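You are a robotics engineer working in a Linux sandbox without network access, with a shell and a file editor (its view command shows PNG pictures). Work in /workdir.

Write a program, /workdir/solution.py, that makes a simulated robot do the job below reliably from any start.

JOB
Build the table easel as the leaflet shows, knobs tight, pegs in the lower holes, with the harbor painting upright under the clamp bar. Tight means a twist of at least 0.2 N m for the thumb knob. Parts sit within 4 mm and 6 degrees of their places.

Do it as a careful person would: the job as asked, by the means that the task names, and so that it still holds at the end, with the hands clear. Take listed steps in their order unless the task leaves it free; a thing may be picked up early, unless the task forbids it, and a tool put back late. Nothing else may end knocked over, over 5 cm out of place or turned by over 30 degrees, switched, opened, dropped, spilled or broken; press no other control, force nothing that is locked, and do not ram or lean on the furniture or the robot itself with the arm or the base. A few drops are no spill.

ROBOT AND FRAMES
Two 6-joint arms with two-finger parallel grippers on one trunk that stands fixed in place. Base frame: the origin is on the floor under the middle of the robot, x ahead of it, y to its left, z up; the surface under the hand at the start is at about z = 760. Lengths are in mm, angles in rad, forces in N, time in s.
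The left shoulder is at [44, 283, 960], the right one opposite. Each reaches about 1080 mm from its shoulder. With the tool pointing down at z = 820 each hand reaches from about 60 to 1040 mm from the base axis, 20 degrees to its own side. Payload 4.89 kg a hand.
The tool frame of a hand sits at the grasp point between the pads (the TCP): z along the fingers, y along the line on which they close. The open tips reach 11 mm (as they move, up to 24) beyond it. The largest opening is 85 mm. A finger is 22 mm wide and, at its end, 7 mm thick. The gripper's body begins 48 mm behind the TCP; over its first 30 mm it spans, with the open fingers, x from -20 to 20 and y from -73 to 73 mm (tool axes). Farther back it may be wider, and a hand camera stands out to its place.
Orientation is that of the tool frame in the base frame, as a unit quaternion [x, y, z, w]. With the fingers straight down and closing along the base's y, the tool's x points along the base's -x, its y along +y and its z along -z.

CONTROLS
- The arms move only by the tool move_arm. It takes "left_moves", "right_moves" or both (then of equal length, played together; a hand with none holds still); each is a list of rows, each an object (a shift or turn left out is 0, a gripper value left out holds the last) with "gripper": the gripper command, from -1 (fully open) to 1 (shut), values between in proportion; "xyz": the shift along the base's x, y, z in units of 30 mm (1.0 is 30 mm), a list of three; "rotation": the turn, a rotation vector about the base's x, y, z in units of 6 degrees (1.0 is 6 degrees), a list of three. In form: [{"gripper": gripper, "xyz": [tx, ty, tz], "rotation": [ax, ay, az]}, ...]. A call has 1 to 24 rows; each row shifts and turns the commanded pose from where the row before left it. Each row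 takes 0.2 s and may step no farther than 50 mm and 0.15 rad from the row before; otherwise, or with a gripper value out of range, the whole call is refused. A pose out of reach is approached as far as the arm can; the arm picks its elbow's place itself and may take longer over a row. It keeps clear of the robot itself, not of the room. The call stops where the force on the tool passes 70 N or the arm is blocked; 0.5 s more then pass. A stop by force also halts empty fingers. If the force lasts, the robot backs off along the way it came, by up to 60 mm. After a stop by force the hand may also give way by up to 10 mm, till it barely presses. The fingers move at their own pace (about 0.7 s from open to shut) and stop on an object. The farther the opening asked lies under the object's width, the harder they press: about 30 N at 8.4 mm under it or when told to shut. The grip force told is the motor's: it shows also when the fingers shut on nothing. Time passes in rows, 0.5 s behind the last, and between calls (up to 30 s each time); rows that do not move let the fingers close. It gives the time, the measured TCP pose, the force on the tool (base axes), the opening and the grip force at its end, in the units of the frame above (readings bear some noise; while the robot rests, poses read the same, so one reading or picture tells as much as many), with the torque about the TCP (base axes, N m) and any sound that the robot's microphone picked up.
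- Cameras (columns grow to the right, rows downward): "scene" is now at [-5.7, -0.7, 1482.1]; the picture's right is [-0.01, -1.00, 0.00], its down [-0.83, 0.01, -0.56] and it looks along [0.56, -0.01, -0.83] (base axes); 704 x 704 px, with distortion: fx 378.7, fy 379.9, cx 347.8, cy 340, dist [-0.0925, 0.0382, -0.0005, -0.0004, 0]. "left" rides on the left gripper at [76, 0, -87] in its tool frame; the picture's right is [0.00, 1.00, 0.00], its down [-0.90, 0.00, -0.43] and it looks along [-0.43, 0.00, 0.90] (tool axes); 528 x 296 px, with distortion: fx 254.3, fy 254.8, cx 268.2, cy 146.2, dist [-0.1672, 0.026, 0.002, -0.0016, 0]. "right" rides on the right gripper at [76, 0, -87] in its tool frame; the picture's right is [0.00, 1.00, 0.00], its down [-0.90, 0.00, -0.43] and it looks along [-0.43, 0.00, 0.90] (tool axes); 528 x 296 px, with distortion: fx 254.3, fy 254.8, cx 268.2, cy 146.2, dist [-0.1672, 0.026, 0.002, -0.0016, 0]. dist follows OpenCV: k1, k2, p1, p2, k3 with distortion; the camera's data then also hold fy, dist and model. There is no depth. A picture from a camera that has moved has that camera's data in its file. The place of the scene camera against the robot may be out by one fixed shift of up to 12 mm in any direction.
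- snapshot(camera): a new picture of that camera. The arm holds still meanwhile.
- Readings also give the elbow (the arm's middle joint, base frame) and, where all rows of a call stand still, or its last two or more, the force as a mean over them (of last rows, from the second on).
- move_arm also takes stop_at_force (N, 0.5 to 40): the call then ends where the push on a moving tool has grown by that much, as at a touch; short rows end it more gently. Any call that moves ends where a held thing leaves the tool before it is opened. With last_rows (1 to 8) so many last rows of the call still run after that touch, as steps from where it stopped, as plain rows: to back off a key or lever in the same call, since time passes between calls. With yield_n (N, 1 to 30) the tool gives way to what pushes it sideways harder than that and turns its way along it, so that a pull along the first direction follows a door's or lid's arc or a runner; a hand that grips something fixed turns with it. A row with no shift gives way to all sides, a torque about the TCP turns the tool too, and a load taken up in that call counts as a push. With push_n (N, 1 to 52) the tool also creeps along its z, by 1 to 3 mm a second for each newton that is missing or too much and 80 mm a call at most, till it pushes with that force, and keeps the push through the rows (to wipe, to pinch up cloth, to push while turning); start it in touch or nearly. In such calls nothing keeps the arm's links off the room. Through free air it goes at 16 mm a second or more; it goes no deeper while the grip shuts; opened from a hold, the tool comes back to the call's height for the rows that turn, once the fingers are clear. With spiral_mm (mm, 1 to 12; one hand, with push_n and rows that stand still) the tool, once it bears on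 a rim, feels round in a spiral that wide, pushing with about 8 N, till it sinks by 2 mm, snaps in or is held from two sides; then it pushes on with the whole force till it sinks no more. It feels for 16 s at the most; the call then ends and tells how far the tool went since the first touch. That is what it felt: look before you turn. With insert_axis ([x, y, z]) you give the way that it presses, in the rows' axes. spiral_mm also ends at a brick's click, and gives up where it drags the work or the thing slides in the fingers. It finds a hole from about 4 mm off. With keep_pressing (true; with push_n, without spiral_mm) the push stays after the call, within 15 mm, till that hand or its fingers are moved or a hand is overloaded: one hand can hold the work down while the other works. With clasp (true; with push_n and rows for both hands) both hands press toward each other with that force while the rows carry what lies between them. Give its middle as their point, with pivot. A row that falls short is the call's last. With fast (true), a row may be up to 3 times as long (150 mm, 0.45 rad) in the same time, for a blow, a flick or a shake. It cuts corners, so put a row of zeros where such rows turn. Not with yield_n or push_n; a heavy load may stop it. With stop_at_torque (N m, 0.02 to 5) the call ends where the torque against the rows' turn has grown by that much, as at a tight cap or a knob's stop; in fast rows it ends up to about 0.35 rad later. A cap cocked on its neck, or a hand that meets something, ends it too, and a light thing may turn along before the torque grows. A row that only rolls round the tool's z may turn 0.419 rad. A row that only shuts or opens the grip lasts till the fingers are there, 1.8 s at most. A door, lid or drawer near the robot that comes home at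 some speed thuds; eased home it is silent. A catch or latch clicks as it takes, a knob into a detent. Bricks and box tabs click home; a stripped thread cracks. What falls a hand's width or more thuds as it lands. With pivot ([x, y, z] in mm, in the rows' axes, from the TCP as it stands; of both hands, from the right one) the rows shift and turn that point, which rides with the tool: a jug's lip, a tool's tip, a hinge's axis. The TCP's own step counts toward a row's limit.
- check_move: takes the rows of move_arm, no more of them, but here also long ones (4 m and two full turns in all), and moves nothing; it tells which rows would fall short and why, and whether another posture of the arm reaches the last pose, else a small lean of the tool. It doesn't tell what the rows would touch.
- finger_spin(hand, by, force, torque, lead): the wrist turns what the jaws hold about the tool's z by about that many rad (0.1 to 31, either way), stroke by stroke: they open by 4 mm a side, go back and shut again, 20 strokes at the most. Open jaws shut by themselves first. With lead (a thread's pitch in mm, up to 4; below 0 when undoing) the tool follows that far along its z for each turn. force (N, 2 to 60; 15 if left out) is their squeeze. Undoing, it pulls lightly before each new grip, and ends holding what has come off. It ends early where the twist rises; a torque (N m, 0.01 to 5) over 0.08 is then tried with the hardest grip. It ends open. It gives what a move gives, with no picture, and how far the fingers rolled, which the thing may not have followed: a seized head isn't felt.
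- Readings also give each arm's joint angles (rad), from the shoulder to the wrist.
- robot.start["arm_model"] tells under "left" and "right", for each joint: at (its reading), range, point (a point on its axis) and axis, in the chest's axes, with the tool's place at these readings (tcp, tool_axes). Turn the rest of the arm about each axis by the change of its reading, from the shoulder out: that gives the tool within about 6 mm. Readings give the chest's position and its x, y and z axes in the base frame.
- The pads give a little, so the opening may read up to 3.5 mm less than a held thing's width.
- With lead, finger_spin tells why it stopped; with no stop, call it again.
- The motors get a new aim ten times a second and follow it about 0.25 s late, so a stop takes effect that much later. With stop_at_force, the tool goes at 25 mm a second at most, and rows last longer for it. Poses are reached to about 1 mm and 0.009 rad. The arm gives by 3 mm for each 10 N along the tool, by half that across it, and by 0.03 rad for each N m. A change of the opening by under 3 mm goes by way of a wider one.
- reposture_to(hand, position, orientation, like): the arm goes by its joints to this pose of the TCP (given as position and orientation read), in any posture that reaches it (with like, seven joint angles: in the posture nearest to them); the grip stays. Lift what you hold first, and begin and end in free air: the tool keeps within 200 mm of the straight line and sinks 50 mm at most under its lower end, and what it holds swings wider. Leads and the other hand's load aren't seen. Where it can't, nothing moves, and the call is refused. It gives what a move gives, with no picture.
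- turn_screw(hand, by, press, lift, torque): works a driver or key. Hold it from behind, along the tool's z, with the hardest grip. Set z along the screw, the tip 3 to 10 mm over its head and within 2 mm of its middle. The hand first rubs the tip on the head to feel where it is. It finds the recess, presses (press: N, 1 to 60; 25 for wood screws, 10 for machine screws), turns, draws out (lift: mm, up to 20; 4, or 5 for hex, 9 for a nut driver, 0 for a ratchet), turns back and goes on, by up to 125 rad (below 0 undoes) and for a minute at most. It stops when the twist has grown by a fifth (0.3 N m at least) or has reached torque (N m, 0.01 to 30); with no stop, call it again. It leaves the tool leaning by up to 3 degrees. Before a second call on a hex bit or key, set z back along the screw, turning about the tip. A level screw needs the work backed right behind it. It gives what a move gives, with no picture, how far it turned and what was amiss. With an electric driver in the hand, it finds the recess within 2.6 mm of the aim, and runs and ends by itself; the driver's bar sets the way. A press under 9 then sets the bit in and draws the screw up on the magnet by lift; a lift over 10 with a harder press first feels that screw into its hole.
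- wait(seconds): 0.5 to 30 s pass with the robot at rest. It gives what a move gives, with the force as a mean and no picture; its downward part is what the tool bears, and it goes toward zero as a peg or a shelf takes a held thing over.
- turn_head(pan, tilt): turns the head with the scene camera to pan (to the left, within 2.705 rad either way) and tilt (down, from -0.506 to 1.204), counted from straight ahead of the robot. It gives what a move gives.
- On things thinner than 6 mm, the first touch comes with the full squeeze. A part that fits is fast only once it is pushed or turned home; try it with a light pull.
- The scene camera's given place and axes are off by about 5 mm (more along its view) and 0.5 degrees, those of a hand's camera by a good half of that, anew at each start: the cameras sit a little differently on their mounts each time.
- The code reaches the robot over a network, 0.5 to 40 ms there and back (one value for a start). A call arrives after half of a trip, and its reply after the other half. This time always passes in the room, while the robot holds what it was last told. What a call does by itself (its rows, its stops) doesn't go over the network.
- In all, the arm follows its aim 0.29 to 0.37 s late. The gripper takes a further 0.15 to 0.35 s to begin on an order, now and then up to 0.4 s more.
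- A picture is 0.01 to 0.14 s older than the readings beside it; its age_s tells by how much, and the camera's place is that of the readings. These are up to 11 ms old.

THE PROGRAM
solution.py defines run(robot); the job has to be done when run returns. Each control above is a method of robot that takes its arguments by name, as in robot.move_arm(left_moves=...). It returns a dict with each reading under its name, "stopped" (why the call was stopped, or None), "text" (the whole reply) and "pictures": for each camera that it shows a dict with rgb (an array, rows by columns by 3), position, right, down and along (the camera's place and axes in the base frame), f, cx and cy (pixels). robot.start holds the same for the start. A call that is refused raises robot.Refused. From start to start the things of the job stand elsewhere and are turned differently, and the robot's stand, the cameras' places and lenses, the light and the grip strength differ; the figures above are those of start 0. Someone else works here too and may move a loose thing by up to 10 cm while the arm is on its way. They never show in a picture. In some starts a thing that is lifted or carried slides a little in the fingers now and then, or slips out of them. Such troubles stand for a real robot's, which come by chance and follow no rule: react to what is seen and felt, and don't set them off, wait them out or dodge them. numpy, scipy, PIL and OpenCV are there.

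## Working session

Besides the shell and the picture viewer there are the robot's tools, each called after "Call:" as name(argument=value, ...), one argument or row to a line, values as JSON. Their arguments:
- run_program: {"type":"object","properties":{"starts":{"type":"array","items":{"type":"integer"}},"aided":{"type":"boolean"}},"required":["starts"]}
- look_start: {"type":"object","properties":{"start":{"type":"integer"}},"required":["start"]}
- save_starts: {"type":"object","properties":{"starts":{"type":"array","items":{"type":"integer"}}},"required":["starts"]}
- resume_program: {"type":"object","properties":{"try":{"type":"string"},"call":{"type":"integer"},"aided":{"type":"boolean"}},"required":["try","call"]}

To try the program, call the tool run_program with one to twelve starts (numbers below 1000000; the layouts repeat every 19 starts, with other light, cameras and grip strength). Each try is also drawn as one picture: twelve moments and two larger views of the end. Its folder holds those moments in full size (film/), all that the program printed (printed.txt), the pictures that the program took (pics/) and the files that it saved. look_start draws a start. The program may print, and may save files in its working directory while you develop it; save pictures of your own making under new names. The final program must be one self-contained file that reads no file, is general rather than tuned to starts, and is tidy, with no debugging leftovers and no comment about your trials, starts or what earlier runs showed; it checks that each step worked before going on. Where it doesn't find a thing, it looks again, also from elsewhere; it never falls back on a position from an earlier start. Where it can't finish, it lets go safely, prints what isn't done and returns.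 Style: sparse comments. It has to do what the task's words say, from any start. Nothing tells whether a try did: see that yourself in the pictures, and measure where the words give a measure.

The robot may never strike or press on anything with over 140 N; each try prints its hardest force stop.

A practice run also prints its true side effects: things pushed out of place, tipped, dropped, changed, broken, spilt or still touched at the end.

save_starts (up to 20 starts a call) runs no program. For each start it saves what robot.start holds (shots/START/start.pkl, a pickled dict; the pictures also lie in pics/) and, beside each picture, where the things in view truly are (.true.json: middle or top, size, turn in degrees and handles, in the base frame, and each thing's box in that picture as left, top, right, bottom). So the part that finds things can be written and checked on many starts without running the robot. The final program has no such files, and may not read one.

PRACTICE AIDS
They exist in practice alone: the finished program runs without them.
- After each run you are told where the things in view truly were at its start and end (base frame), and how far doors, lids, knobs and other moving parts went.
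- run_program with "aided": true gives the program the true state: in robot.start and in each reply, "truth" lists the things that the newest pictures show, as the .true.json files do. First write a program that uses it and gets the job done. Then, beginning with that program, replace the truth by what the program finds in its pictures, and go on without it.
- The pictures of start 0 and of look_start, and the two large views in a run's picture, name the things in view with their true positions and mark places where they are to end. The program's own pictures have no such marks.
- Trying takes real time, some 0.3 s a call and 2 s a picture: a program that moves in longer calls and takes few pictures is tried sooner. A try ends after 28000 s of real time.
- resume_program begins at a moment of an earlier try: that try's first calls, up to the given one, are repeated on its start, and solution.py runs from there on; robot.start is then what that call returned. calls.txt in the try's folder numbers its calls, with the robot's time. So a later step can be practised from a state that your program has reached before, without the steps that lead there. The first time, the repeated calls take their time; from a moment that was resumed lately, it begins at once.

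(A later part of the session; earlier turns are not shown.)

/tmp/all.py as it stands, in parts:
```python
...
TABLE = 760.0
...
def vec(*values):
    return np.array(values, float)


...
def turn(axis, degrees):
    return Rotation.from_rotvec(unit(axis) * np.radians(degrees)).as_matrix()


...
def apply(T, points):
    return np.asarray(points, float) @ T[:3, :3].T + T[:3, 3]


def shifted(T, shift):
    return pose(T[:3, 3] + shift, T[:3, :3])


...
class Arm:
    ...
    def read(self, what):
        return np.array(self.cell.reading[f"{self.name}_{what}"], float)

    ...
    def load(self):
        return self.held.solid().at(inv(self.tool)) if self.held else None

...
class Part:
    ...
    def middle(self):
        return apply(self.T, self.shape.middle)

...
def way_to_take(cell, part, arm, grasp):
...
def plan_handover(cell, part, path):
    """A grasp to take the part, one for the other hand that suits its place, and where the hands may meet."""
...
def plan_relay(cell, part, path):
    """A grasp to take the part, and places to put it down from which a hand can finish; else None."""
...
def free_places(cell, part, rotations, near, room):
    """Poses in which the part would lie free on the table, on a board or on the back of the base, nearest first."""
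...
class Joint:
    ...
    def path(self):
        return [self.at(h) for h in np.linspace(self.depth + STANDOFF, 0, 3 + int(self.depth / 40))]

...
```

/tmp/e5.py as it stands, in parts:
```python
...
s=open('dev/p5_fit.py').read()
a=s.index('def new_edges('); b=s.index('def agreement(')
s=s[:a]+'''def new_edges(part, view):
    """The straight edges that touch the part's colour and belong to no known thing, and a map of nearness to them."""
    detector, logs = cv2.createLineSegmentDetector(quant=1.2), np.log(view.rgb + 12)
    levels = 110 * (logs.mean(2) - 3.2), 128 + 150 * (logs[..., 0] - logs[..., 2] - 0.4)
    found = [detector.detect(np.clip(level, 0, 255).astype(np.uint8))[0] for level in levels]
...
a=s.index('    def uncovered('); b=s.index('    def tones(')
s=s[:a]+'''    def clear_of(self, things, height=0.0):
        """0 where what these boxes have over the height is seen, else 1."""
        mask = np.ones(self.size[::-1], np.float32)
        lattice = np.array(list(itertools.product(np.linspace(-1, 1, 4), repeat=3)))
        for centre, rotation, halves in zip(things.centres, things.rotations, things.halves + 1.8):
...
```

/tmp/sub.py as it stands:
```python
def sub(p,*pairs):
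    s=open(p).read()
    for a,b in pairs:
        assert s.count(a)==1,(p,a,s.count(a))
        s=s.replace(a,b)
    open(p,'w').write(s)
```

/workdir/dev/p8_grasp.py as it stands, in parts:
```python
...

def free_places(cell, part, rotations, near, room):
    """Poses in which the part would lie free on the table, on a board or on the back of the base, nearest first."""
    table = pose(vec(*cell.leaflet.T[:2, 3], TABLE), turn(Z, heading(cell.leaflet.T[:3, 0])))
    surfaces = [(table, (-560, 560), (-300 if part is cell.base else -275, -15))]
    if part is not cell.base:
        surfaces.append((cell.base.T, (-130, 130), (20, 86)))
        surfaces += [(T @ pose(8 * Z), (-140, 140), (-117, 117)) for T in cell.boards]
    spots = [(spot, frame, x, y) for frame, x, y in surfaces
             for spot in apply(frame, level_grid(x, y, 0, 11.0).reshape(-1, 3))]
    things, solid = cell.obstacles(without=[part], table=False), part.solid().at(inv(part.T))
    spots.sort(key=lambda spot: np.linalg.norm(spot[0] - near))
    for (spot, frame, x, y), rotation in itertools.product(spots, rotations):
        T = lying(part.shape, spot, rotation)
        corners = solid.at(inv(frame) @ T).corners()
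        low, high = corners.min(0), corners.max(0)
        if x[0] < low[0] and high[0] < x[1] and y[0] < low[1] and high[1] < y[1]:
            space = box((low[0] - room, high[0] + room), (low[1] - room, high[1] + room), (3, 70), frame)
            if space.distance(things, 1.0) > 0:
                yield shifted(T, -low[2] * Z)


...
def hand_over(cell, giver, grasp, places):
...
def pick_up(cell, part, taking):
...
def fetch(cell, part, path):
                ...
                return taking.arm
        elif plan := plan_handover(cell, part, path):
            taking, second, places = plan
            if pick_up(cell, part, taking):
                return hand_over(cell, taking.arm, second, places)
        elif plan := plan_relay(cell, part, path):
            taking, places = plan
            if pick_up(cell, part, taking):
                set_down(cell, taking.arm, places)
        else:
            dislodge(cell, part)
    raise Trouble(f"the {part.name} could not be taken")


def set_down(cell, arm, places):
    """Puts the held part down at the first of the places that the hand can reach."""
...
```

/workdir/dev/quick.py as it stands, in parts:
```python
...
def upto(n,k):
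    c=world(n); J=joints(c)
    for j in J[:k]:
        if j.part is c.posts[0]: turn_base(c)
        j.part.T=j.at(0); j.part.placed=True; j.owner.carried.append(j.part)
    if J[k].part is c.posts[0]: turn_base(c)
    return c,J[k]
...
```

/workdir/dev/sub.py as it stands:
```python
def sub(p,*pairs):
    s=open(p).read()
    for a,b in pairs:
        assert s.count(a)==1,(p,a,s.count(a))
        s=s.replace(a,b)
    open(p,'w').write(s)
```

```bash
cd /workdir && cat dev/p4_shape.py
```

```text
# ---------------------------------------------------------------- shapes of the parts

CORNER, ROUND, RIM, LINE, BORDER = range(5)
POST_X, POST_LENGTH, PEG_HOLE, STUD_X = 45.0, 240.0, 66.0, 105.0
BASE_HEIGHT, STUD_HEIGHT, FLANGE, SOCKET_DEPTH = 20.0, 19.0, 12.0, 36.0
LEDGE_AT, PAINTING_AT, CLAMP_AT, TOP_DEPTH = 73.5, 89.0, 191.0, 14.0
SCOOP_BITE, SCOOP_OPENING = 6.0, 16.0
MOUTH = pose((0, 6.6, 52.0), turn(X, -12))
HALF_TURN, FACE_DOWN = pose(rotation=turn(Z, 180)), pose(4 * Z, turn(X, 180))
Grasp = collections.namedtuple("Grasp", "T width cost scoop opening give", defaults=[0.0, None, 14.0, 4.0])


class Shape:
    """A part as boxes, with points along the edges that show in a picture and points on its faces."""

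    def __init__(self, colour, spacing=5.0, filling=None, proof=0.42, slop=0.6):
        self.colour, self.spacing, self.filling, self.proof, self.slop = colour, spacing, filling or colour, proof, slop
        self.solid, self.opaque = Boxes(), Boxes()
        self.records, self.grasps = [], []

    def edge(self, a, b, first, second, kind=CORNER, widths=(99, 99), colour=None, frame=np.eye(4), spacing=None):
        a, b = np.asarray(a, float), np.asarray(b, float)
        length = np.linalg.norm(b - a)
        count = max(1, round(length / (spacing or self.spacing)))
        R = frame[:3, :3]
        for s in (np.arange(count) + 0.5) / count:
            self.records.append([*apply(frame, a + (b - a) * s), *R @ unit(b - a), *R @ first, *R @ second, *widths,
                                 length / count, kind, list(COLOURS).index(colour or self.colour)])

    def block(self, x, y, z, frame=np.eye(4), along=(0, 1, 2), colour=None):
        spans, E = np.array([x, y, z], float), np.eye(3)
        self.solid += box(x, y, z, frame)
        self.opaque += box(x, y, z, frame).grown(-0.3)
        for k in range(3):
            i, j = (k + 1) % 3, (k + 2) % 3
            for si, sj in itertools.product((0, 1), repeat=2):
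                corner = spans[i, si] * E[i] + spans[j, sj] * E[j]
                if k in along:
                    self.edge(corner + spans[k, 0] * E[k], corner + spans[k, 1] * E[k], (2 * si - 1) * E[i],
                              (2 * sj - 1) * E[j], widths=np.ptp(spans, axis=1)[[j, i]], colour=colour, frame=frame,
                              spacing=min(self.spacing, np.ptp(spans[k]) / 4))

    def rod(self, frame, radius, span, caps=(0, 1), colour=None):
        """A cylinder along the frame's z."""
        self.solid += box((-radius, radius), (-radius, radius), span, frame)
        for a, b in ((0.9, 0.4), (0.68, 0.68), (0.4, 0.9)):
            self.opaque += box((-a * radius, a * radius), (-b * radius, b * radius), span, frame).grown(-0.3)
        spokes = [turn(Z, angle) @ X for angle in range(0, 390, 15)]
        for before, spoke, after in zip(spokes, spokes[1:], spokes[2:]):
            self.edge(spoke * radius + (span[0] + 1) * Z, spoke * radius + (span[1] - 1) * Z, unit(before + spoke),
                      unit(spoke + after), ROUND, colour=colour, frame=frame, spacing=2.5)
            for end in caps:
                self.edge(spoke * radius + span[end] * Z, after * radius + span[end] * Z, (2 * end - 1) * Z,
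                          unit(spoke + after), widths=(2 * radius, np.ptp(span)), colour=colour, frame=frame)

    def opening(self, frame, outline, kind=RIM):
        """A hole's outline, counter-clockwise in the frame's x and y, on a face whose normal is the frame's z."""
        points = [vec(x, y, 0) for x, y in outline]
        for a, b in zip(points, points[1:] + points[:1]):
            self.edge(a, b, Z, cross(Z, unit(b - a)), kind, frame=frame, spacing=3.0 if kind == RIM else 6.0)

    def holds(self, centres, across, towards, width, depths, tilts=(0,), cost=0.0):
        """Adds grasps: depth is how far the pads pass the centre; tilts, the best first, are about the closing line."""
        for centre, toward, depth, tilt, side in itertools.product(centres, towards, depths, tilts, (1, -1)):
            z = turn(across, tilt) @ toward
            bite = (depth - 11 * abs(np.sin(np.radians(tilt)))) / np.cos(np.radians(tilt))
            T = pose(centre + z * (bite - tip_reach(width)), axes(side * across, z))
            lever = np.linalg.norm(centre - np.mean(centres, 0))
            drawback = cost + lever / 40 + abs(tilt - tilts[0]) / 30 + (max(depths) - depth) / 3
            self.grasps.append(Grasp(T, width, drawback))

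    def finish(self, attitudes, axis=Z, fold=1):
        """attitudes are the ways it may lie, the usual one first; it looks the same fold times about the axis."""
        self.symmetries = [pose(rotation=turn(axis, 360 * k / fold)) for k in range(fold)]
        self.grasps.sort(key=lambda grasp: grasp.cost)
        data = np.array(self.records)
        step, body = 0.4 * (data[:, 6:9] - data[:, 9:12]), self.opaque.grown(0.3)
        merged = body.contains(data[:, :3] + step) | body.contains(data[:, :3] - step)
        data = data[~merged | (data[:, 15] != CORNER)]
        self.points, self.tangents, self.first, self.second = np.split(data[:, :12], 4, axis=1)
        self.widths, self.lengths, self.kinds, self.colours = data[:, 12:14], *data[:, 14:].T
        corners = self.solid.corners()
        self.low, self.high = corners.min(0), corners.max(0)
        self.middle, self.size = (self.low + self.high) / 2, (self.high - self.low).max()
        self.attitudes, self.small = attitudes, self.size < 60
        return self


def rectangle(width, depth):
    return [(-width / 2, -depth / 2), (width / 2, -depth / 2), (width / 2, depth / 2), (-width / 2, depth / 2)]


def circle(radius, count=12):
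    return [(radius * np.cos(a), radius * np.sin(a)) for a in np.arange(count) * 2 * np.pi / count]


def facing(position, normal):
    return pose(position, axes(np.roll(np.abs(normal), 2), normal))


def rolled(rolls, headings=(0, 180), first=np.eye(3)):
    return [turn(Z, yaw) @ turn(X, roll) @ first for roll in rolls for yaw in headings]


def mortises(shape, frame, size):
    for side in (-1, 1):
        shape.opening(frame @ pose((side * POST_X, 0, 0)), rectangle(*size))


def along_x(places, y, z):
    return [vec(x, y, z) for x in places]


def make_base():
    shape = Shape("wood", 7)
    shape.block((-130, 130), (-85, 85), (-BASE_HEIGHT, 0))
    for side in (-1, 1):
        shape.rod(pose((side * STUD_X, 0, 0)), 2.9, (0, STUD_HEIGHT), caps=(1,), colour="any")
    arc = [(90 + 11.3 * np.cos(a), 11.3 * np.sin(a)) for a in np.linspace(-np.pi / 2, np.pi / 2, 7)]
    shape.opening(pose((0, -58, 0)), arc + [(-x, -y) for x, y in arc], LINE)
    shape.holds([apply(MOUTH, -12 * Z)], MOUTH[:3, 1], [-MOUTH[:3, 2]], 30, [18])
    return shape.finish(rolled([0]))


def make_rail():
    shape = Shape("wood")
    shape.block((-124, 124), (-20, 20), (0, FLANGE))
    shape.block((-66, 66), (-15, 15), (-43, 0), MOUTH)
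    mortises(shape, MOUTH, (23.0, 15.0))
    for side in (-1, 1):
        shape.opening(pose((side * STUD_X, 0, FLANGE)), circle(3.4))
    shape.holds(apply(MOUTH, along_x((0, -20, 20), 0, -12)), MOUTH[:3, 1], [-MOUTH[:3, 2]], 30, [14], (0, -20, 20))
    shape.holds(along_x((-85, 85), 0, 6), Z, [Y, -Y], 12, [6], cost=2)
    shape.holds(along_x((0, -80, 80), 0, 6), Y, [Z], 40, [6], (0, -25, 25), cost=2)
    return shape.finish(rolled([0, 20, -20, 90, -90]))


def make_post():
    shape = Shape("wood")
    shape.block((-11, 11), (-7, 7), (2.5, POST_LENGTH - 2.5), along=(2,))
    shape.block((-9.3, 9.3), (-5.3, 5.3), (0, POST_LENGTH), along=(0, 1))
    for height, side in itertools.product((PEG_HOLE, PEG_HOLE + 22), (-1, 1)):
        shape.opening(facing((0, 7 * side, height), Y * side), circle(4.15))
    places, tilts = [vec(0, 0, z) for z in range(60, 230, 20)], (-30, -15, 0, -45, 30)
    shape.holds(places, X, [Y], 22, [10, 5], tilts)
    shape.holds(places, Y, [-X], 14, [9, 4], tilts, cost=1)
    shape.holds(places[1:-1], X, [Y], 22, [2, -1.5], (-15, 0), cost=2.5)
    return shape.finish(rolled(range(0, 180, 30), first=axes(-Z, X)), Z, 2)


def make_ledge():
    shape = Shape("wood")
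    shape.block((-95, 95), (-29.5, 15.5), (0, 15.5))
    shape.block((-95, 95), (-29.5, -21), (14.5, 23))
    mortises(shape, pose((0, 0, 15.5)), (23.5, 15.2))
    mortises(shape, pose(rotation=turn(X, 180)), (23.5, 15.2))
    shape.holds(along_x((0, -40, 40, -78, 78), -7, 8), Y, [-Z, Z], 45, [11, 6, 1], (0, -20, 20, -30, 30, -40, 40))
    shape.holds(along_x((0, -75, 75), -15, 11.5), Z, [Y], 23, [4], (0, -25, 25), cost=3)
    shape.holds(along_x((0, -75, 75), 3, 7.75), Z, [-Y], 15.5, [3], (0, -25, 25), cost=3)
    return shape.finish(rolled(range(0, 360, 30)))


def make_clamp():
    shape = Shape("walnut")
    shape.block((-72, 72), (-25.5, 15.3), (0, 14))
    shape.block((-72, 72), (-25.5, -18.5), (-6, 1))
    mortises(shape, pose((0, 0, 14)), (23.5, 15.2))
    mortises(shape, pose(rotation=turn(X, 180)), (23.5, 15.2))
    shape.holds(along_x((0, -12, 12, -55, 55), -5.1, 7), Y, [-Z, Z], 40.8, [9, 5, 2], (0, -15, 15, -35, 35))
    shape.holds(along_x((0, -55, 55), -15, 4), Z, [Y, -Y], 20, [7], (0, -25, 25), cost=3)
    shape.holds(along_x((0, -62, 62), 3, 7), Z, [-Y], 14, [3], (0, -25, 25), cost=3)
    return shape.finish(rolled(range(0, 360, 30)))


def make_top():
    shape = Shape("wood")
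    shape.block((-68, 68), (-14, 14), (0, 22))
    mortises(shape, pose(rotation=turn(X, 180)), (23.0, 15.0))
    shape.holds(along_x((0, -20, 20, -45, 45), 0, 11), Y, [-Z, Z], 28, [8, 3], (0, -20, 20, -35, 35, -50, 50))
    shape.holds(along_x((0, -15, 15, -50, 50), 0, 11), Z, [Y], 22, [9], (0, -25, 25), cost=2)
    return shape.finish(rolled(range(0, 360, 30), [0]), Z, 2)


def make_peg():
    shape, frame = Shape("walnut", proof=0.35), facing((0, 0, 0), Y)
    shape.rod(frame, 7.5, (-18, 0))
    shape.rod(frame, 3.85, (0, 24), caps=(1,))
    for tilt, head in ((22, -13), (15, -13), (30, -11.7), (38, -10), (45, -8)):
        shape.holds([vec(0, head, 0)], X, [-Z], 15, [5.8, 4.5], [tilt], abs(tilt - 22) / 30)
    shape.holds([vec(0, -13, 0)], X, [-Z], 15, [3.2], [15], 1.2)
    shape.holds([vec(0, 18, 0)], X, [-Z, -Y], 7.7, [5], cost=3)
    shape.holds([vec(0, -9, 0)], X, [-Z], 15, [1.5], cost=4)
    shape.holds([vec(0, -6, 0)], X, [-Z], 15, [5], (-20, -35), cost=4)
    return shape.finish(rolled([0], first=turn(Z, 90)) + rolled([90], [0]), Y, 24)


def make_knob():
    shape = Shape("dark", filling="black", slop=1.0)
    shape.rod(np.eye(4), 13.1, (10, 21))
    shape.rod(np.eye(4), 7.1, (0, 6.5), caps=(0,))
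    shape.opaque += box((-7, 7), (-7, 7), (7, 10))
    shape.opening(pose(rotation=turn(X, 180)), circle(2.9))
    shape.holds([vec(0, 0, 15)], Y, [-Z], 26, [6, 3])
    shape.holds([vec(0, 0, 15)], Y, [turn(Y, tilt) @ -Z for tilt in (30, 60, 90, 120)], 26, [5, 2], cost=4)
    shape.holds([vec(0, 0, 3)], Y, [Z], 14.6, [2.5], cost=3)
    shape.holds([vec(0, 0, -5.5)], Y, [X], 14.6, [7, 3.5], cost=3)
    attitudes = rolled([0, 180], [0]) + rolled([88, 60], range(0, 360, 45)) + rolled([25, 155], range(0, 360, 90))
    return shape.finish(attitudes, Z, 24)


def make_painting():
    shape = Shape("card", filling="paint")
    shape.block((-76, 76), (-51, 51), (0, 4))
    shape.opening(pose((0, 0, 4)), rectangle(142, 92), BORDER)
    shape.holds(along_x((0, -8, 8), 44, 2), Z, [-Y], 4, [8])
    for side in (1, -1):
        shape.holds([vec(68 * side, 32, 2)], Z, [-side * X], 4, [8], (35 * side, 50 * side, 20 * side), cost=1)
    edges = [(X, 76), (-X, 76), (Y, 51), (-Y, 51)]
    for (out, far), along, pitch, side in itertools.product(edges, (0, -25, 25), (34, 39, 46), (1, -1)):
        edge = pose(far * out + along * np.cross(Z, out), axes(Z, -out))
        tool = pose((0, 0, SCOOP_BITE - tip_reach(4)), turn(Z, 90 - 90 * side))
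        scoop = edge @ pose(rotation=turn(X, pitch)) @ shifted(tool, SCOOP_OPENING / 2 * Y)
        for side_up in (np.eye(4), FACE_DOWN):
            shape.grasps.append(Grasp(side_up @ edge @ shifted(tool, 2 * Y), 4, 1 + abs(along) / 25 + (pitch - 34) / 5,
                                      side_up @ scoop, SCOOP_OPENING - 4))
    return shape.finish(rolled([0, 180], [0]))


def make_board():
    shape = Shape("grey", 8, proof=0.3)
    shape.block((-140, 140), (-117.5, 117.5), (0, 8))
    return shape.finish(rolled([0], [0]))


def make_leaflet():
    shape = Shape("card", 10)
    slope = pose((0, 0, 6), turn(X, -27))
    shape.block((-210, 210), (0, 1), (0, 297), slope, colour="white")
    shape.opaque += box((-200, 200), (1, 30), (0, 270), slope)
    shape.solid += box((-210, 210), (135, 195), (0, 265))
    return shape.finish([np.eye(3)])


def rests(places, top=16):
    return sum((box((x - 5, x + 5), (y - half, y + half), (8, top)) for x, y, half in places), Boxes())


BASE, RAIL, POST, LEDGE, CLAMP, TOP = make_base(), make_rail(), make_post(), make_ledge(), make_clamp(), make_top()
PEG, KNOB, PAINTING, BOARD, LEAFLET = make_peg(), make_knob(), make_painting(), make_board(), make_leaflet()
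KNOB_BOARD_RESTS = (rests([(x, y, 14) for x in (-111, 16) for y in (-35, -98)] + [(97, 80, 4), (97, 20, 4)])
                    + rests([(-95, 58, 40), (-5, 58, 40)], 19))
POST_BOARD_RESTS = rests([(x, y, 14) for x in (-82, 82) for y in (-93, -39)] + [(-70, 22, 20), (70, 22, 20)])
```

```bash
cd /workdir && cat > /tmp/t96.py <<'EOF'
import sys
sys.argv=['x','/tmp/y3.pkl','[:0]','/tmp/zz.pkl']
exec(open('/workdir/dev/t_rescue.py').read())
L=pickle.load(open('/tmp/y3.pkl','rb'))
seed,n,k,T=L[0]
c,j=upto(n,k); p=j.part; p.T=T
np.set_printoptions(precision=2,suppress=True)
R0=T[:3,:3]
print([b[:3,3] for b in c.boards], c.base.middle, c.leaflet.T[:3,3])
for near in (apply(c.leaflet.T,(-380,-160,0)),apply(c.leaflet.T,(-250,-220,0))):
  for yaw in range(0,360,45):
    p.T=T
    P=next(free_places(c,p,[turn(Z,yaw)@R0],near,25))
    p.T=P; p.leeway=0; t=time.time()
    tk=[(a.name,i) for i,g in enumerate(p.shape.grasps) for a in c.arms.values() if way_to_take(c,p,a,g)]
    h=bool(plan_handover(c,p,j.path())); t1=time.time(); r=bool(plan_relay(c,p,j.path()))
    print(yaw,P[:3,3],P[:3,2],'handover',h,'relay',r,'%.1f %.1f'%(t1-t,time.time()-t1),' '.join(a[0]+str(i) for a,i in tk),flush=True)
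for i,g in enumerate(p.shape.grasps): print(i,g.width,round(g.cost,1),g.T[:3,2],g.T[:3,3])
EOF
OMP_NUM_THREADS=1 timeout 560 python /tmp/t96.py 2>&1 | tail -50
```

```text
Counter()
[array([ 727.93, -198.48,  760.  ]), array([717.29, 414.55, 760.  ])] [739.18  91.4  778.97] [875.42  99.79 761.08]
0 [806.96 467.97 782.62] [0.17 0.99 0.  ] handover False relay False 1.8 4.5 l6 l7 l10 l11 l12 l13 l14 l15 l16 l17 l19 l20 l21 l22 l23 l24 l25
45 [814.8  469.72 782.62] [-0.57  0.82  0.  ] handover False relay False 1.4 4.4 l6 l7 l10 l11 l12 l13 l14 l15 l16 l17 l20 l21 l22 l23 l24 l25
90 [819.11 476.51 782.62] [-0.99  0.17  0.  ] handover False relay False 1.6 4.5 l6 l7 l10 l11 l12 l13 l16 l17 l20 l21 l22 l23
135 [817.36 484.35 782.62] [-0.82 -0.57  0.  ] handover False relay False 1.5 4.4 l6 l7 l10 l11 l12 l13 l14 l16 l17 l20 l21 l22 l23 l24
180 [810.57 488.66 782.62] [-0.17 -0.99  0.  ] handover False relay False 1.4 4.0 l6 l7 l10 l11 l12 l13 l14 l15 l16 l17 l20 l21 l22 l23 l24 l25
225 [802.73 486.9  782.62] [ 0.57 -0.82  0.  ] handover False relay False 1.4 5.4 l6 l7 l10 l11 l12 l13 l14 l15 l16 l17 l20 l21 l22 l23 l24 l25
270 [798.42 480.12 782.62] [ 0.99 -0.17  0.  ] handover False relay False 1.6 4.1 l6 l7 l12 l13 l14 l15 l16 l17 l22 l23 l24 l25
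315 [800.17 472.28 782.62] [0.82 0.57 0.  ] handover False relay False 1.4 5.6 l6 l7 l11 l12 l13 l14 l15 l16 l17 l21 l22 l23 l24 l25
0 [807.96 346.97 782.62] [0.17 0.99 0.  ] handover False relay False 1.9 4.1 l6 l7 l10 l11 l12 l13 l14 l15 l16 l17 l19 l20 l21 l22 l23 l24 l25
45 [815.81 348.73 782.62] [-0.57  0.82  0.  ] handover False relay False 1.5 6.3 l6 l7 l10 l11 l12 l13 l14 l15 l16 l17 l20 l21 l22 l23 l24 l25
90 [820.11 355.51 782.62] [-0.99  0.17  0.  ] handover False relay False 2.4 6.7 l6 l7 l10 l11 l12 l13 l16 l17 l20 l21 l22 l23
135 [818.36 363.35 782.62] [-0.82 -0.57  0.  ] handover False relay False 2.2 7.1 l6 l7 l10 l11 l12 l13 l14 l15 l16 l17 l20 l21 l22 l23 l24 l25
180 [811.58 367.66 782.62] [-0.17 -0.99  0.  ] handover False relay False 2.6 7.4 l6 l7 l10 l11 l12 l13 l14 l15 l16 l17 l20 l21 l22 l23 l24 l25
225 [803.73 365.91 782.62] [ 0.57 -0.82  0.  ] handover False relay False 2.4 6.8 l6 l7 l10 l11 l12 l13 l14 l15 l16 l17 l20 l21 l22 l23 l24 l25
270 [799.43 359.12 782.62] [ 0.99 -0.17  0.  ] handover False relay False 2.3 7.2 l6 l7 l12 l13 l14 l15 l16 l17 l22 l23 l24 l25
315 [801.18 351.28 782.62] [0.82 0.57 0.  ] handover False relay False 2.5 7.6 l6 l7 l10 l11 l12 l13 l14 l15 l16 l17 l20 l21 l22 l23 l24 l25
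0 26 0.0 [ 0.  0. -1.] [ 0.    0.   32.99]
1 26 0.0 [ 0.  0. -1.] [ 0.    0.   32.99]
2 26 1.0 [ 0.  0. -1.] [ 0.    0.   35.99]
3 26 1.0 [ 0.  0. -1.] [ 0.    0.   35.99]
4 14.6 3.0 [0. 0. 1.] [  0.   0. -19.]
5 14.6 3.0 [0. 0. 1.] [  0.   0. -19.]
6 14.6 3.0 [1. 0. 0.] [-17.5   0.   -5.5]
7 14.6 3.0 [1. 0. 0.] [-17.5   0.   -5.5]
8 26 4.0 [-0.5   0.   -0.87] [ 9.49  0.   31.44]
9 26 4.0 [-0.5   0.   -0.87] [ 9.49  0.   31.44]
10 26 4.0 [-0.87  0.   -0.5 ] [16.44  0.   24.49]
11 26 4.0 [-0.87  0.   -0.5 ] [16.44  0.   24.49]
12 26 4.0 [-1.  0. -0.] [18.99  0.   15.  ]
13 26 4.0 [-1.  0. -0.] [18.99  0.   15.  ]
14 26 4.0 [-0.87  0.    0.5 ] [16.44  0.    5.51]
15 26 4.0 [-0.87  0.    0.5 ] [16.44  0.    5.51]
16 14.6 4.2 [1. 0. 0.] [-21.    0.   -5.5]
17 14.6 4.2 [1. 0. 0.] [-21.    0.   -5.5]
18 26 5.0 [-0.5   0.   -0.87] [10.99  0.   34.04]
19 26 5.0 [-0.5   0.   -0.87] [10.99  0.   34.04]
20 26 5.0 [-0.87  0.   -0.5 ] [19.04  0.   25.99]
21 26 5.0 [-0.87  0.   -0.5 ] [19.04  0.   25.99]
22 26 5.0 [-1.  0. -0.] [21.99  0.   15.  ]
23 26 5.0 [-1.  0. -0.] [21.99  0.   15.  ]
24 26 5.0 [-0.87  0.    0.5 ] [19.04  0.    4.01]
25 26 5.0 [-0.87  0.    0.5 ] [19.04  0.    4.01]
```

```bash
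cd /workdir && cat dev/p7_cell.py
```

```text
# ---------------------------------------------------------------- what is known of the table

# Survey targets (ahead of the leaflet's foot, to the hand's side) with the camera's heading, lean and distance.
SURVEY = [(-150, 130, 0, 10, 340), (-150, 400, 0, 10, 340), (-190, 440, -90, 25, 290), (-200, 480, 0, 55, 260),
          (-190, 440, 90, 35, 270), (-220, 130, 55, 35, 300), (-270, 300, 0, 25, 310)]
RESTING = (3, 3, 2, 3, 3, 3)


class Part:
    def __init__(self, name, shape, T=None):
        self.name, self.shape, self.T = name, shape, T
        self.carried, self.placed, self.lost = [], False, False
        self.failures, self.barred, self.leeway = [], [], 0.0

    @property
    def middle(self):
        return apply(self.T, self.shape.middle)

    def family(self):
        return [self] + [member for part in self.carried for member in part.family()]

    def solid(self):
        return sum((part.shape.solid.at(part.T) for part in self.family()), Boxes())

    def points_near(self, focus, radius):
        shape = self.shape
        points = apply(self.T, shape.points + 0.8 * (shape.first + shape.second))
        distances = np.linalg.norm(points - focus, axis=1)
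        points = points[distances <= max(radius, np.sort(distances)[30])]
        return points[np.linspace(0, len(points) - 1, 45).astype(int)]

    def move(self, T):
        """Sets the pose, and takes along what is mounted on the part."""
        change = T @ inv(self.T)
        for part in self.family():
            part.T = rigid(change @ part.T)


def level(T, shape, height):
    """The pose of a shape that lies flat at this height, with its front toward the robot."""
    yaw = (heading(T[:3, 0]) + 180) % 180 - 180
    return pose(vec(*apply(T, shape.middle)[:2], height), turn(Z, yaw))


class Cell:
    def __init__(self, robot):
        self.robot, self.reading = robot, robot.start
        self.arms = {name: Arm(self, name) for name in ("left", "right")}
        self.leaflet, self.boards, self.fixtures = Part("leaflet", LEAFLET), [], Boxes()
        self.unknown = box((380, 1500), (-1000, 1000), (TABLE, TABLE + 70))
        self.base, self.rail, self.ledge = Part("base", BASE), Part("socket rail", RAIL), Part("ledge", LEDGE)
        self.clamp, self.top = Part("clamp bar", CLAMP), Part("top rail", TOP)
        self.painting = Part("painting", PAINTING)
        self.posts, self.pegs, self.knobs = ([Part(name, shape) for _ in range(2)] for name, shape in (
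            ("post", POST), ("peg", PEG), ("knob", KNOB)))
        self.parts = [self.base, self.rail, self.ledge, *self.posts, self.top, self.clamp, self.painting,
                      *self.pegs, *self.knobs]

    def call(self, name, **arguments):
        try:
            reply = getattr(self.robot, name)(**arguments)
        except self.robot.Refused as refusal:
            for arm in self.arms.values():
                arm.aim = arm.tool
            raise Trouble(f"{name} was refused ({refusal})") from refusal
        if "left_position" in reply:
            self.reading = reply
        for arm in self.arms.values():
            if arm.held:
                arm.held.move(arm.tool @ arm.grip)
        return reply

    def obstacles(self, without=(), table=True):
        things = self.unknown + self.fixtures
        if table:
            things += box((380, 1500), (-1000, 1000), (TABLE - 100, TABLE))
        if self.leaflet.T is not None:
            surroundings = (box((-900, 900), (55, 700), (0, 28)) + box((-900, 900), (190, 700), (0, 400))
                            + box((830, 1000), (-900, 700), (-300, 900)))
            things += (LEAFLET.solid.grown(4) + surroundings).at(self.leaflet.T)
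        return sum((part.shape.solid.at(part.T) for part in self.known(without)), things)

    def known(self, without=()):
        left_out = [member for part in self.parts if part.lost or part in without for member in part.family()]
        return [part for part in self.parts if part.T is not None and part not in left_out]

    def things(self):
        return {part: part.shape.opaque.at(part.T) for part in self.known() + [self.leaflet]}

    def snap(self, *arms):
        self.call("wait", seconds=0.5)
        views = []
        for arm in self.arms.values():
            arm.confirm_hold()
        for arm in arms:
            picture = self.call("snapshot", camera=arm.name)["pictures"][arm.name]
            blockers = (pads(arm.width) + linkage(arm.width)).at(arm.tool).grown(1.2) + arm.other.solid().grown(2)
            views.append(View(picture, arm.camera, blockers, self.things()))
        return views

    def find_leaflet(self):
        for pan, tilt in ((0.0, 0.8), (0.3, 0.7), (-0.3, 0.7)):
            self.call("turn_head", pan=pan, tilt=tilt)
            view = View(self.call("snapshot", camera="scene")["pictures"]["scene"], Camera(), Boxes(), {})
            learn_cloth([view])
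            self.leaflet.T = find_leaflet(view)
            if self.leaflet.T is not None:
                return view
        raise Trouble("the leaflet that marks the workplace was not found")

    def sweep(self, arm, swing=0):
        """Pictures of this arm's half of the table."""
        views = []
        for ahead, aside, yaw, tilt, distance in SURVEY:
            target = apply(self.leaflet.T, (-aside * arm.side, ahead + swing, 0))
            if arm.travel_to_any([looking_at(target, swing - yaw * arm.side, tilt, distance)]):
                views += self.snap(arm)
        arm.park()
        return views

    def table(self):
        x, y = self.leaflet.T[:2, 3]
        return (x - 400, x + 130), (y - 700, y + 700)

    def survey(self):
        for arm in self.arms.values():
            arm.open_to(85)
            arm.park()
        scene, views = self.find_leaflet(), []
        for arm in self.arms.values():
            own = []
            for swing in (0, 25, -25):
                own += self.sweep(arm, swing)
                learn_cloth(own)
                if calibrate(own):
                    break
            views += own
        self.leaflet.T = Fit(self.leaflet, self.leaflet.T, views + [scene], (15, 15, 1, 1, 0.5, 2), (14, 8, 4)).T
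        found, swings = {}, [30, -30]
        for part in self.parts + [Part("board", BOARD) for _ in range(2)]:
            while True:
                for view in views:
                    view.things.update(found)
                fit = search(part, views, *self.table())
                log("search", part.name, fit and vec(fit.support, fit.weakest, *apply(fit.T, part.shape.middle)))
                if not swings or fit and fit.support > 1.3 * fit.proof:
                    break
                swing = swings.pop()
                views += [view for arm in self.arms.values() for view in self.sweep(arm, swing)]
            if fit:
                part.T = level(fit.T, BOARD, TABLE) if part.shape is BOARD else fit.T
                found[part] = part.shape.opaque.at(part.T)
            elif part.shape is not BOARD:
                raise Trouble(f"the {part.name} was not found")
        for board in (part for part in found if part.shape is BOARD):
            with_rack = np.linalg.norm(board.middle - self.painting.middle) < 200
            self.fixtures += (BOARD.solid + (KNOB_BOARD_RESTS if with_rack else POST_BOARD_RESTS)).at(board.T)
            self.boards.append(board.T)
        self.unknown = Boxes()

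    def viewpoints(self, arm, parts, focus, distance, radius, unlike=(), avoid=Boxes(), hidden=Boxes(), normal=Z):
        """Tool poses for pictures of the parts near the focus, best first, from other sides than the eyes given."""
        groups = [part.points_near(focus, radius) for part in parts]
        points, firsts = np.vstack(groups), np.cumsum([0] + [len(group) for group in groups[:-1]])
        things, hiding = arm.surroundings() + avoid.grown(14), sum(self.things().values(), arm.other.solid() + hidden)
        goals, counts, angles, efforts = [], [], [], []
        for yaw, tilt, farther in itertools.product(range(-180, 180, 20), (15, 35, 52, 68), (1.0, 1.3, 1.7)):
            goal = looking_at(focus, yaw, tilt, distance * farther)
            q = arm.chain.solve(goal)
            if arm.chain.margin(q) < 0.15 or arm.clearance(goal, things, 85, q) < 18:
                continue
            camera = goal @ MOUNT
            local = apply(inv(camera), points)
            seen = (np.abs(local[:, :2]) < local[:, 2:] * (1.1, 0.56)).all(1)
            seen &= ~(hiding + (pads(85) + linkage(85)).at(goal)).hides(camera[:3, 3], points)
            goals.append(goal)
            counts.append(np.add.reduceat(seen.astype(float), firsts))
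            angles.append(min([angle_between(focus - eye, camera[:3, 2]) for eye in unlike] + [55]) / 55)
            efforts.append(np.abs(q - arm.joints).sum() / 25 + 0.6 * (farther - 1) + 0.1 * (tilt > 60)
                           + 0.15 * (abs(yaw) > 110 and tilt > 20)
                           + ramp(angle_between(-camera[:3, 2], normal), 58, 100))
        if not goals:
            return []
        shares = (np.array(counts) / np.maximum(np.max(counts, 0), 1)).mean(1)
        return [goals[i] for i in np.argsort(efforts - shares * (0.6 + np.array(angles)))]

    def look(self, arm, parts, focus, distance, radius, count=2, normal=Z):
        views = []
        if arm.width < 80:
            arm.open_to(85)
        for _ in range(count):
            eyes = [view.eye for view in views]
            if arm.travel_to_any(self.viewpoints(arm, parts, focus, distance, radius, eyes, normal=normal)):
                views += self.snap(arm)
        return views

    def track(self, part, views, spread=RESTING, about=None):
        """Follows a small shift of the part; tells whether it is still about where it was."""
        fit = Fit(part, part.T, views, spread, (10, 5, 2.5), about)
        log("track", part.name, fit, part.T)
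        if fit.good:
            part.move(fit.T)
        return fit.good

    def holder(self, part):
        return next((arm for arm in self.arms.values() if arm.held is part), None)

    def free_arm(self, point):
        return max((arm for arm in self.arms.values() if not arm.held), key=lambda arm: arm.side * point[1])

    def examine(self, part):
        """Takes a close look at a loose part; tells whether it is about where it was thought to be."""
        size, arm = part.shape.size, self.free_arm(part.middle)
        part.lost = False
        arm.other.park()
        views = self.look(arm, [part], part.middle, 165 + size / 5, size, 3 if part.shape is KNOB else 2)
        fit = Fit(part, part.T, views, RESTING, (10, 5, 2.5))
        log("track", part.name, fit, part.T)
        if views and not part.carried:
            rival = identify(part, [part.T], views)
            log("rival", part.name, rival, part.T, fit.merit, rival.merit)
            if rival.good and (not fit.good or rival.merit > 1.08 * fit.merit + 10):
                fit = rival
        part.lost = not fit.good
        if fit.good:
            part.move(fit.T @ HALF_TURN if part is self.painting and upside_down(fit.T, views) else fit.T)
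        return fit.good

    def candidates(self, part, views, x, y):
        """The best fit of the part over this stretch of the table, then the next best."""
        for _ in range(2):
            fits = [search(part, views, x, y, lifts) for lifts in ((2, 14), (BASE_HEIGHT, BASE_HEIGHT + FLANGE))]
            if views and not part.shape.small:
                fits.append(search_by_edges(part, views[-14:], box(x, y, (TABLE - 3, TABLE + 320))))
            log([log("refind", part.name, fit, part.T, fit and fit.merit) for fit in fits] and "")
            fit = max((fit for fit in fits if fit and fit.length > 90), key=lambda fit: fit.merit, default=None)
            if fit is None:
                return
            yield fit
            decoy = Part("decoy", part.shape, fit.T)
            for view in views:
                view.things[decoy] = part.shape.solid.at(fit.T).grown(3)

    def refind(self, part):
        """Looks for a part that has been moved or has fallen: first nearby, then all over the table."""
        for arm in self.arms.values():
            arm.park()
        part.lost, views, corners = True, [], part.solid().corners()
        place, low, high = vec(*part.middle[:2], TABLE + 15), corners.min(0) - 100, corners.max(0) + 100
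        if high[2] > TABLE + 250 and part.carried:
            self.unknown = box((low[0], high[0]), (low[1], high[1]), (TABLE, high[2] - 100))
        for stage in range(3):
            part.move(lying(part.shape, place, part.shape.attitudes[0]))
            for arm in (arm for arm in self.arms.values() if not arm.held):
                arm.other.park()
                count = 4 if arm is self.free_arm(place) else 2
                views += self.sweep(arm, 30 * (stage - 1)) if stage else self.look(arm, [part], place, 320, 200, count)
            for fit in self.candidates(part, views, *(self.table() if stage else place[:2, None] + (-260, 260))):
                part.move(fit.T)
                self.unknown = Boxes()
                if self.examine(part):
                    return
        part.move(lying(part.shape, place, part.shape.attitudes[0]))
        raise Trouble(f"the {part.name} is not to be found")

    def inspect(self, part):
        if part.lost or not self.examine(part):
            self.refind(part)
```

```bash
cd /workdir && cat > /tmp/ed.py <<'EOF'
exec(open('dev/sub.py').read())
sub('dev/p8_grasp.py',
('''def free_places(cell, part, rotations, near, room):''',
'''def plan_turnover(cell, part):
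    """A hand-over after which the part can be laid the usual way up between the arms, and places for that."""
    near = vec(cell.base.middle[0] - 60, 0, TABLE)
    spots = list(itertools.islice(free_places(cell, part, part.shape.attitudes[:1], near, 16), 40))
    for first in range(0, len(spots), 15):
        if plan := plan_handover(cell, part, [shifted(spots[first], 45 * Z), spots[first]]):
            return *plan, spots[first:]
    return None


def free_places(cell, part, rotations, near, room):'''),
('''                set_down(cell, taking.arm, places)
        else:
''','''                set_down(cell, taking.arm, places)
        elif plan := plan_turnover(cell, part):
            taking, second, places, spots = plan
            if pick_up(cell, part, taking):
                set_down(cell, hand_over(cell, taking.arm, second, places), spots)
        else:
'''))
EOF
python /tmp/ed.py && export OMP_NUM_THREADS=1 && timeout 500 python dev/t_rescue.py /tmp/y3.pkl '[:]' /tmp/y4.pkl 2>&1 | tail; python - <<'EOF'
import pickle
for f in ('f_knob','b_knob','f_peg','b_peg','f_rest'):
    print(f,len(pickle.load(open('/tmp/%s.pkl'%f,'rb'))))
EOF
```

```text
96 13 1 knob ok [770.  14. 793.] base [76. 33. 13.] pluck set_down:knob hand_over set_down:knob [] 39s
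Counter({('knob', 'ok'): 1})
f_knob 289
b_knob 10
f_peg 439
b_peg 36
f_rest 134
```

```bash
cd /workdir && cat dev/p6_arm.py
```

```text
# ---------------------------------------------------------------- arms

class Arm:
    def __init__(self, cell, name):
        self.cell, self.name = cell, name
        self.side = 1 if name == "left" else -1
        self.chain = Chain(cell.robot.start["arm_model"][name], np.array(cell.reading["chest position"]))
        self.link_solids = self.chain.solids()
        self.camera = Camera()
        self.aim, self.parking = self.tool, pose((420, 420 * self.side, 1010), DOWN)
        self.parked = self.solid_at(self.parking).grown(14)
        self.held, self.grip, self.held_width = None, np.eye(4), 0.0

    def read(self, what):
        return np.array(self.cell.reading[f"{self.name}_{what}"], float)

    @property
    def other(self):
        return self.cell.arms["right" if self.name == "left" else "left"]

    @property
    def tool(self):
        return pose(self.read("position"), Rotation.from_quat(self.read("orientation")).as_matrix())

    @property
    def width(self):
        return int(np.clip(np.round(self.read("width")), 0, 85))

    @property
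    def joints(self):
        return self.read("joint angles")[Chain.MOVING]

    @property
    def grasp(self):
        return Grasp(inv(self.grip), self.held_width)

    def links(self, q):
        frames = self.chain.links(q)
        return [solid.at(frames[i]) for i, solid in self.link_solids]

    def solid(self):
        return sum(self.links(self.joints), hand_solid(self.width).at(self.tool))

    def solid_at(self, tool):
        q = self.chain.solve(tool)
        return sum([] if q is None else self.links(q), hand_solid(self.width).at(tool))

    def surroundings(self, without=(), other_arm=True):
        things = self.cell.obstacles(without=(self.held, *without))
        return things + self.other.solid().grown(14) if other_arm else things

    def clearance(self, tool, things, width=None, q=None, load=None):
        """The least gap between the arm at this pose and the given things; very negative when out of reach."""
        q = self.chain.solve(tool) if q is None else q
        if self.chain.margin(q) < 0.04:
            return -100.0
        upper, fore, *wrist = self.links(q)
        hand = hand_solid(self.width if width is None else width).at(tool)
        if load is not None:
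            hand += load.at(tool)
        return min(hand.distance(things), sum(wrist, fore).distance(things) - 8, 3 * hand.distance(fore + upper) - 12)

    def slack(self, tool, things, width):
        """Like clearance, but the pads may come four times as near, and a joint near its end counts as tight."""
        if (room := hand_slack(tool, things, width)) < 0:
            return room
        q = self.chain.solve(tool)
        travel = 100 * self.chain.margin(q) - 8
        if travel < 0:
            return -100.0
        upper, fore, *wrist = self.links(q)
        return min(travel, room, sum(wrist, fore).distance(things) - 10, HOUSING.at(tool).distance(fore + upper) - 12)

    def load(self):
        return self.held.solid().at(inv(self.tool)) if self.held else None

    def command(self, rows, **options):
        stopped = self.cell.call("move_arm", **{self.name + "_moves": rows}, **options)["stopped"]
        if stopped or gap(self.aim, self.tool)[0] > 8:
            self.aim = self.tool
        self.confirm_hold()
        return stopped

    def play(self, poses, **options):
        """Runs through the poses; gives the reason if it was stopped."""
        for first in range(0, len(poses), 24):
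            rows = []
            for T in poses[first:first + 24]:
                rows.append({"xyz": ((T[:3, 3] - self.aim[:3, 3]) / 30).tolist(),
                             "rotation": (np.degrees(rotvec(T[:3, :3] @ self.aim[:3, :3].T)) / 6).tolist()})
                self.aim = T
            stopped = self.command(rows, **options)
            if stopped:
                return stopped
        return None

    def trim(self):
        """Takes in half of the arm's present error; all of it would set the sticking joints hunting."""
        self.aim = between(self.aim, self.tool, 0.5)

    def glide(self, goal, step=20.0, **options):
        self.trim()
        return self.play(straight(self.aim, goal, step), **options)

    def slide(self, shift, step=20.0, **options):
        return self.play(straight(self.aim, shifted(self.aim, shift), step), **options)

    def settle(self, goal, point=None, within=0.5):
        """Goes to the goal and works off what the point that rides with the tool is then out by."""
        point = goal[:3, 3] if point is None else point
        self.trim()
        self.play(straight(self.aim, goal, 10.0) + [goal])
        for _ in range(3):
            miss = point - apply(self.tool @ inv(goal), point)
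            if np.linalg.norm(miss) < within:
                break
            self.play([shifted(self.aim, 0.7 * miss)] * 2)

    def open_to(self, width):
        self.command([{"gripper": float(np.clip((42.5 - width) / 43.2, -1, 1)) if width < 85 else -1.0}])

    def shut(self):
        self.command([{"gripper": 1.0}])
        return float(self.read("width"))

    def confirm_hold(self):
        if self.held and self.read("width") < self.held_width - min(3.0, 0.6 * self.held_width):
            part, self.held = self.held, None
            part.lost = True
            raise Trouble(f"the {part.name} slipped out of the fingers")

    def leg(self, start, goal, free):
        """Poses along a line, with the wrist turning the way that its joints allow; None if it is not free."""
        qa, qb = self.chain.solve(start), self.chain.solve(goal)
        if qa is None or qb is None:
            return None
        count = int(max(2, gap(start, goal)[0] / 28, np.abs(qb - qa)[3:].sum() / 0.11)) + 1
        poses = [None] * count
        for i in sorted(range(count), key=lambda i: (i % 4 != 2, i)):
            s = (i + 1) / count
            blend = qa + (qb - qa) * s
            T = pose(start[:3, 3] + (goal[:3, 3] - start[:3, 3]) * s, self.chain.forward(blend)[:3, :3])
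            q = self.chain.solve(T)
            if q is None or np.abs(q - blend).max() > 1.0 or not free(T, q):
                return None
            poses[i] = T
        return poses[:-1] + [goal]

    def escapes(self, end, free, random):
        """Poses around a tight spot that can be reached from it."""
        shifts = (random.uniform([-150, -100, -20], [20, 100, 120]) - random.uniform(0, 110) * end[:3, 2]
                  for _ in range(200))
        spots = (shifted(end, shift * random.uniform(0.4, 1)) for shift in shifts)
        return list(itertools.islice((T for T in spots if free(T) and self.leg(end, T, free)), 8)) or [end]

    def detours(self, start, goal, free):
        if self.held and self.held.shape.small and goal[2, 3] > start[2, 3] + 20:
            late = between(start, goal, 0.75)
            yield [shifted(late, (start[2, 3] - late[2, 3]) * Z)]
        yield []
        top = max(start[2, 3], goal[2, 3])
        for rise, back in [(0, 0), (50, 0), (0, 90), (120, 0), (60, 90), (200, 0), (130, 130), (280, 50)]:
            ends = [pose(vec(T[0, 3] - back, T[1, 3], top + rise), T[:3, :3]) for T in (start, goal)]
            yield ends
            yield ends[:1]
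            yield ends[1:]
        random = np.random.default_rng(0)
        escapes = [self.escapes(T, free, random) for T in (start, goal)]
        for attempt in range(120):
            outs = [spots[random.integers(len(spots))] for spots in escapes]
            middle = pose(random.uniform([420, -250, 930], [680, 250, 1180]) + 200 * self.side * Y,
                          turn(Z, random.uniform(-90, 90)) @ DOWN)
            if self.held:
                middle = pose(middle[:3, 3] + (150, 80 * self.side, -40), (start, middle, goal)[attempt % 3][:3, :3])
            yield outs if random.random() < 0.3 else [outs[0], middle, outs[1]]

    def outreach(self, tool):
        """How far from the leaflet, toward the table's front edge, the load might land if it fell."""
        if not self.held:
            return 0.0
        _, ahead, up = apply(inv(self.cell.leaflet.T) @ tool @ self.grip, self.held.shape.middle)
        return 0.5 * max(0.0, up - 280) - ahead

    def route(self, goal, brink):
        things, load, start = self.surroundings(), self.load(), self.tool
        brink = max(brink, self.outreach(start) + 15, self.outreach(goal) + 15)
        ends = [(T[:3, 3], self.clearance(T, things, load=load)) for T in (start, goal)]
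        if ends[1][1] < 0:
            return None

        def free(T, q=None):
            margin = min(max(room, -4) - 1 + 0.1 * np.linalg.norm(T[:3, 3] - end) for end, room in ends)
            return self.outreach(T) < brink and self.clearance(T, things, q=q, load=load) >= min(16.0, margin)

        for detour in self.detours(start, goal, free):
            if not all(free(T) for T in detour):
                continue
            legs = []
            for a, b in zip([start] + detour, detour + [goal]):
                if max(gap(a, b)) > 0.01:
                    legs.append(self.leg(a, b, free))
                    if legs[-1] is None:
                        break
            else:
                return legs
        return None

    def ease_out(self, least):
        """Feels its way out of a spot that has less room than this; tells whether it moved."""
        things, load, exits = self.surroundings(), self.load(), []
        if self.clearance(self.tool, things, load=load) > least:
            return False
        for way in (unit(way) for way in itertools.product((-1, 0, 1), repeat=3) if any(way)):
            squeeze = 0.0
            for distance in range(10, 240, 10):
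                room = self.clearance(shifted(self.tool, distance * way), things, load=load)
                squeeze += 1 - 0.3 * way[2] + max(0.0, 3 - room)
                if room > least:
                    exits.append((squeeze, distance * way))
                    break
        log("ease out", self.name, least, min(exits, key=lambda option: option[0], default=[0])[-1])
        if exits:
            self.slide(min(exits, key=lambda option: option[0])[1], 2.5, stop_at_force=5.0)
        return bool(exits)

    def take_route(self, goals):
        """A load is kept well inside the table if that can be done."""
        for brink, goal in itertools.product((215, 250, np.inf) if self.held else [np.inf], goals[:8]):
            legs = self.route(goal, brink)
            if legs is not None:
                self.follow(legs, goal)
                return True
        return False

    def travel_to_any(self, goals):
        """Goes to the first of the goals to which there is a free way; tells whether there was one."""
        self.ease_out(-4)
        return self.take_route(goals) or self.ease_out(28) and self.take_route(goals)

    def travel(self, goal):
        if not self.travel_to_any([goal]):
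            raise Trouble(f"the {self.name} hand has no free way")

    def follow(self, legs, goal):
        self.trim()
        poses = [self.aim]
        for leg in legs:
            for i, T in enumerate(leg):
                poses += straight(poses[-1], T, 15.0 if self.held or i in (0, len(leg) - 1) else 45.0)
            poses.append(poses[-1])
        stopped = self.play(poses[1:])
        off, tilt = gap(self.tool, goal)
        if stopped or off > 8 or tilt > 3:
            self.cell.call("wait", seconds=1.0)
            self.confirm_hold()
            raise Trouble(f"the {self.name} hand did not arrive ({stopped or 'it fell short'})")

    def park(self):
        """Makes way for the other arm; with a load it stays over the table."""
        if self.held:
            spots = [apply(self.cell.leaflet.T, (-self.side * aside, -190, up))
                     for aside in (400, 320) for up in (200, 280)]
            goals = [pose(spot, turn(Z, yaw) @ self.tool[:3, :3]) for spot in spots for yaw in (0, 35 * self.side)]
        else:
            goals = [self.parking]
        if max(gap(self.tool, goals[0])) > 10 and not self.travel_to_any(goals):
            raise Trouble(f"the {self.name} hand cannot make way")


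def hand_slack(tool, things, width):
    return min(4 * pads(round(width)).at(tool).distance(things, 5),
               (linkage(round(width)) + HOUSING).at(tool).distance(things, 20))


def backed(tool, distance):
    return shifted(tool, -distance * tool[:3, 2])


def between(A, B, share):
    twist = Rotation.from_rotvec(rotvec(B[:3, :3] @ A[:3, :3].T) * share).as_matrix()
    return pose(A[:3, 3] + (B[:3, 3] - A[:3, 3]) * share, twist @ A[:3, :3])


def straight(start, goal, step):
    distance, degrees = gap(start, goal)
    count = int(max(distance / step, degrees / min(8.0, 0.4 * step))) + 1
    return [between(start, goal, (i + 1) / count) for i in range(count)]


def looking_at(target, yaw, tilt, distance):
    """The tool pose whose camera looks at the target, leaning from the vertical toward the heading yaw."""
    rotation = turn(Z, yaw) @ turn(Y, CAMERA_PITCH - tilt) @ DOWN
    return pose(target - rotation @ (MOUNT[:3, 2] * distance + CAMERA_AT), rotation)
```

```bash
cd /workdir && export OMP_NUM_THREADS=1 && (timeout 400 python dev/dry.py 13 2>&1 | tail -4) & cd /workdir && export OMP_NUM_THREADS=1 && (timeout 400 python dev/dry.py 16 2>&1 | tail -4); wait; cd /workdir && python dev/final.py && cp solution.py dev/final_v2.py; df -h /workdir | tail -1
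```

```text
   handover knob [ 723. -272.  940.]
   handover painting [ 739. -193. 1012.]
16 ok rows 4311 calls 360 cpu 35
   set down knob [789. -11. 835.]
   handover knob [ 661.  208. 1032.]
   handover painting [ 680. -253.  994.]
13 ok rows 4514 calls 381 cpu 42
2522 lines; longest 120 ; over 120: 0
/dev/vda        252G  2.7G   79G   4% /
```

```bash
cd /workdir && export OMP_NUM_THREADS=1 && (nohup nice -n 19 python dev/t_rescue.py /tmp/f_knob.pkl '[::4]' /tmp/bad_knob2.pkl > /tmp/knob2.log 2>&1 &) ; sleep 1; echo started
```

```text
started
```

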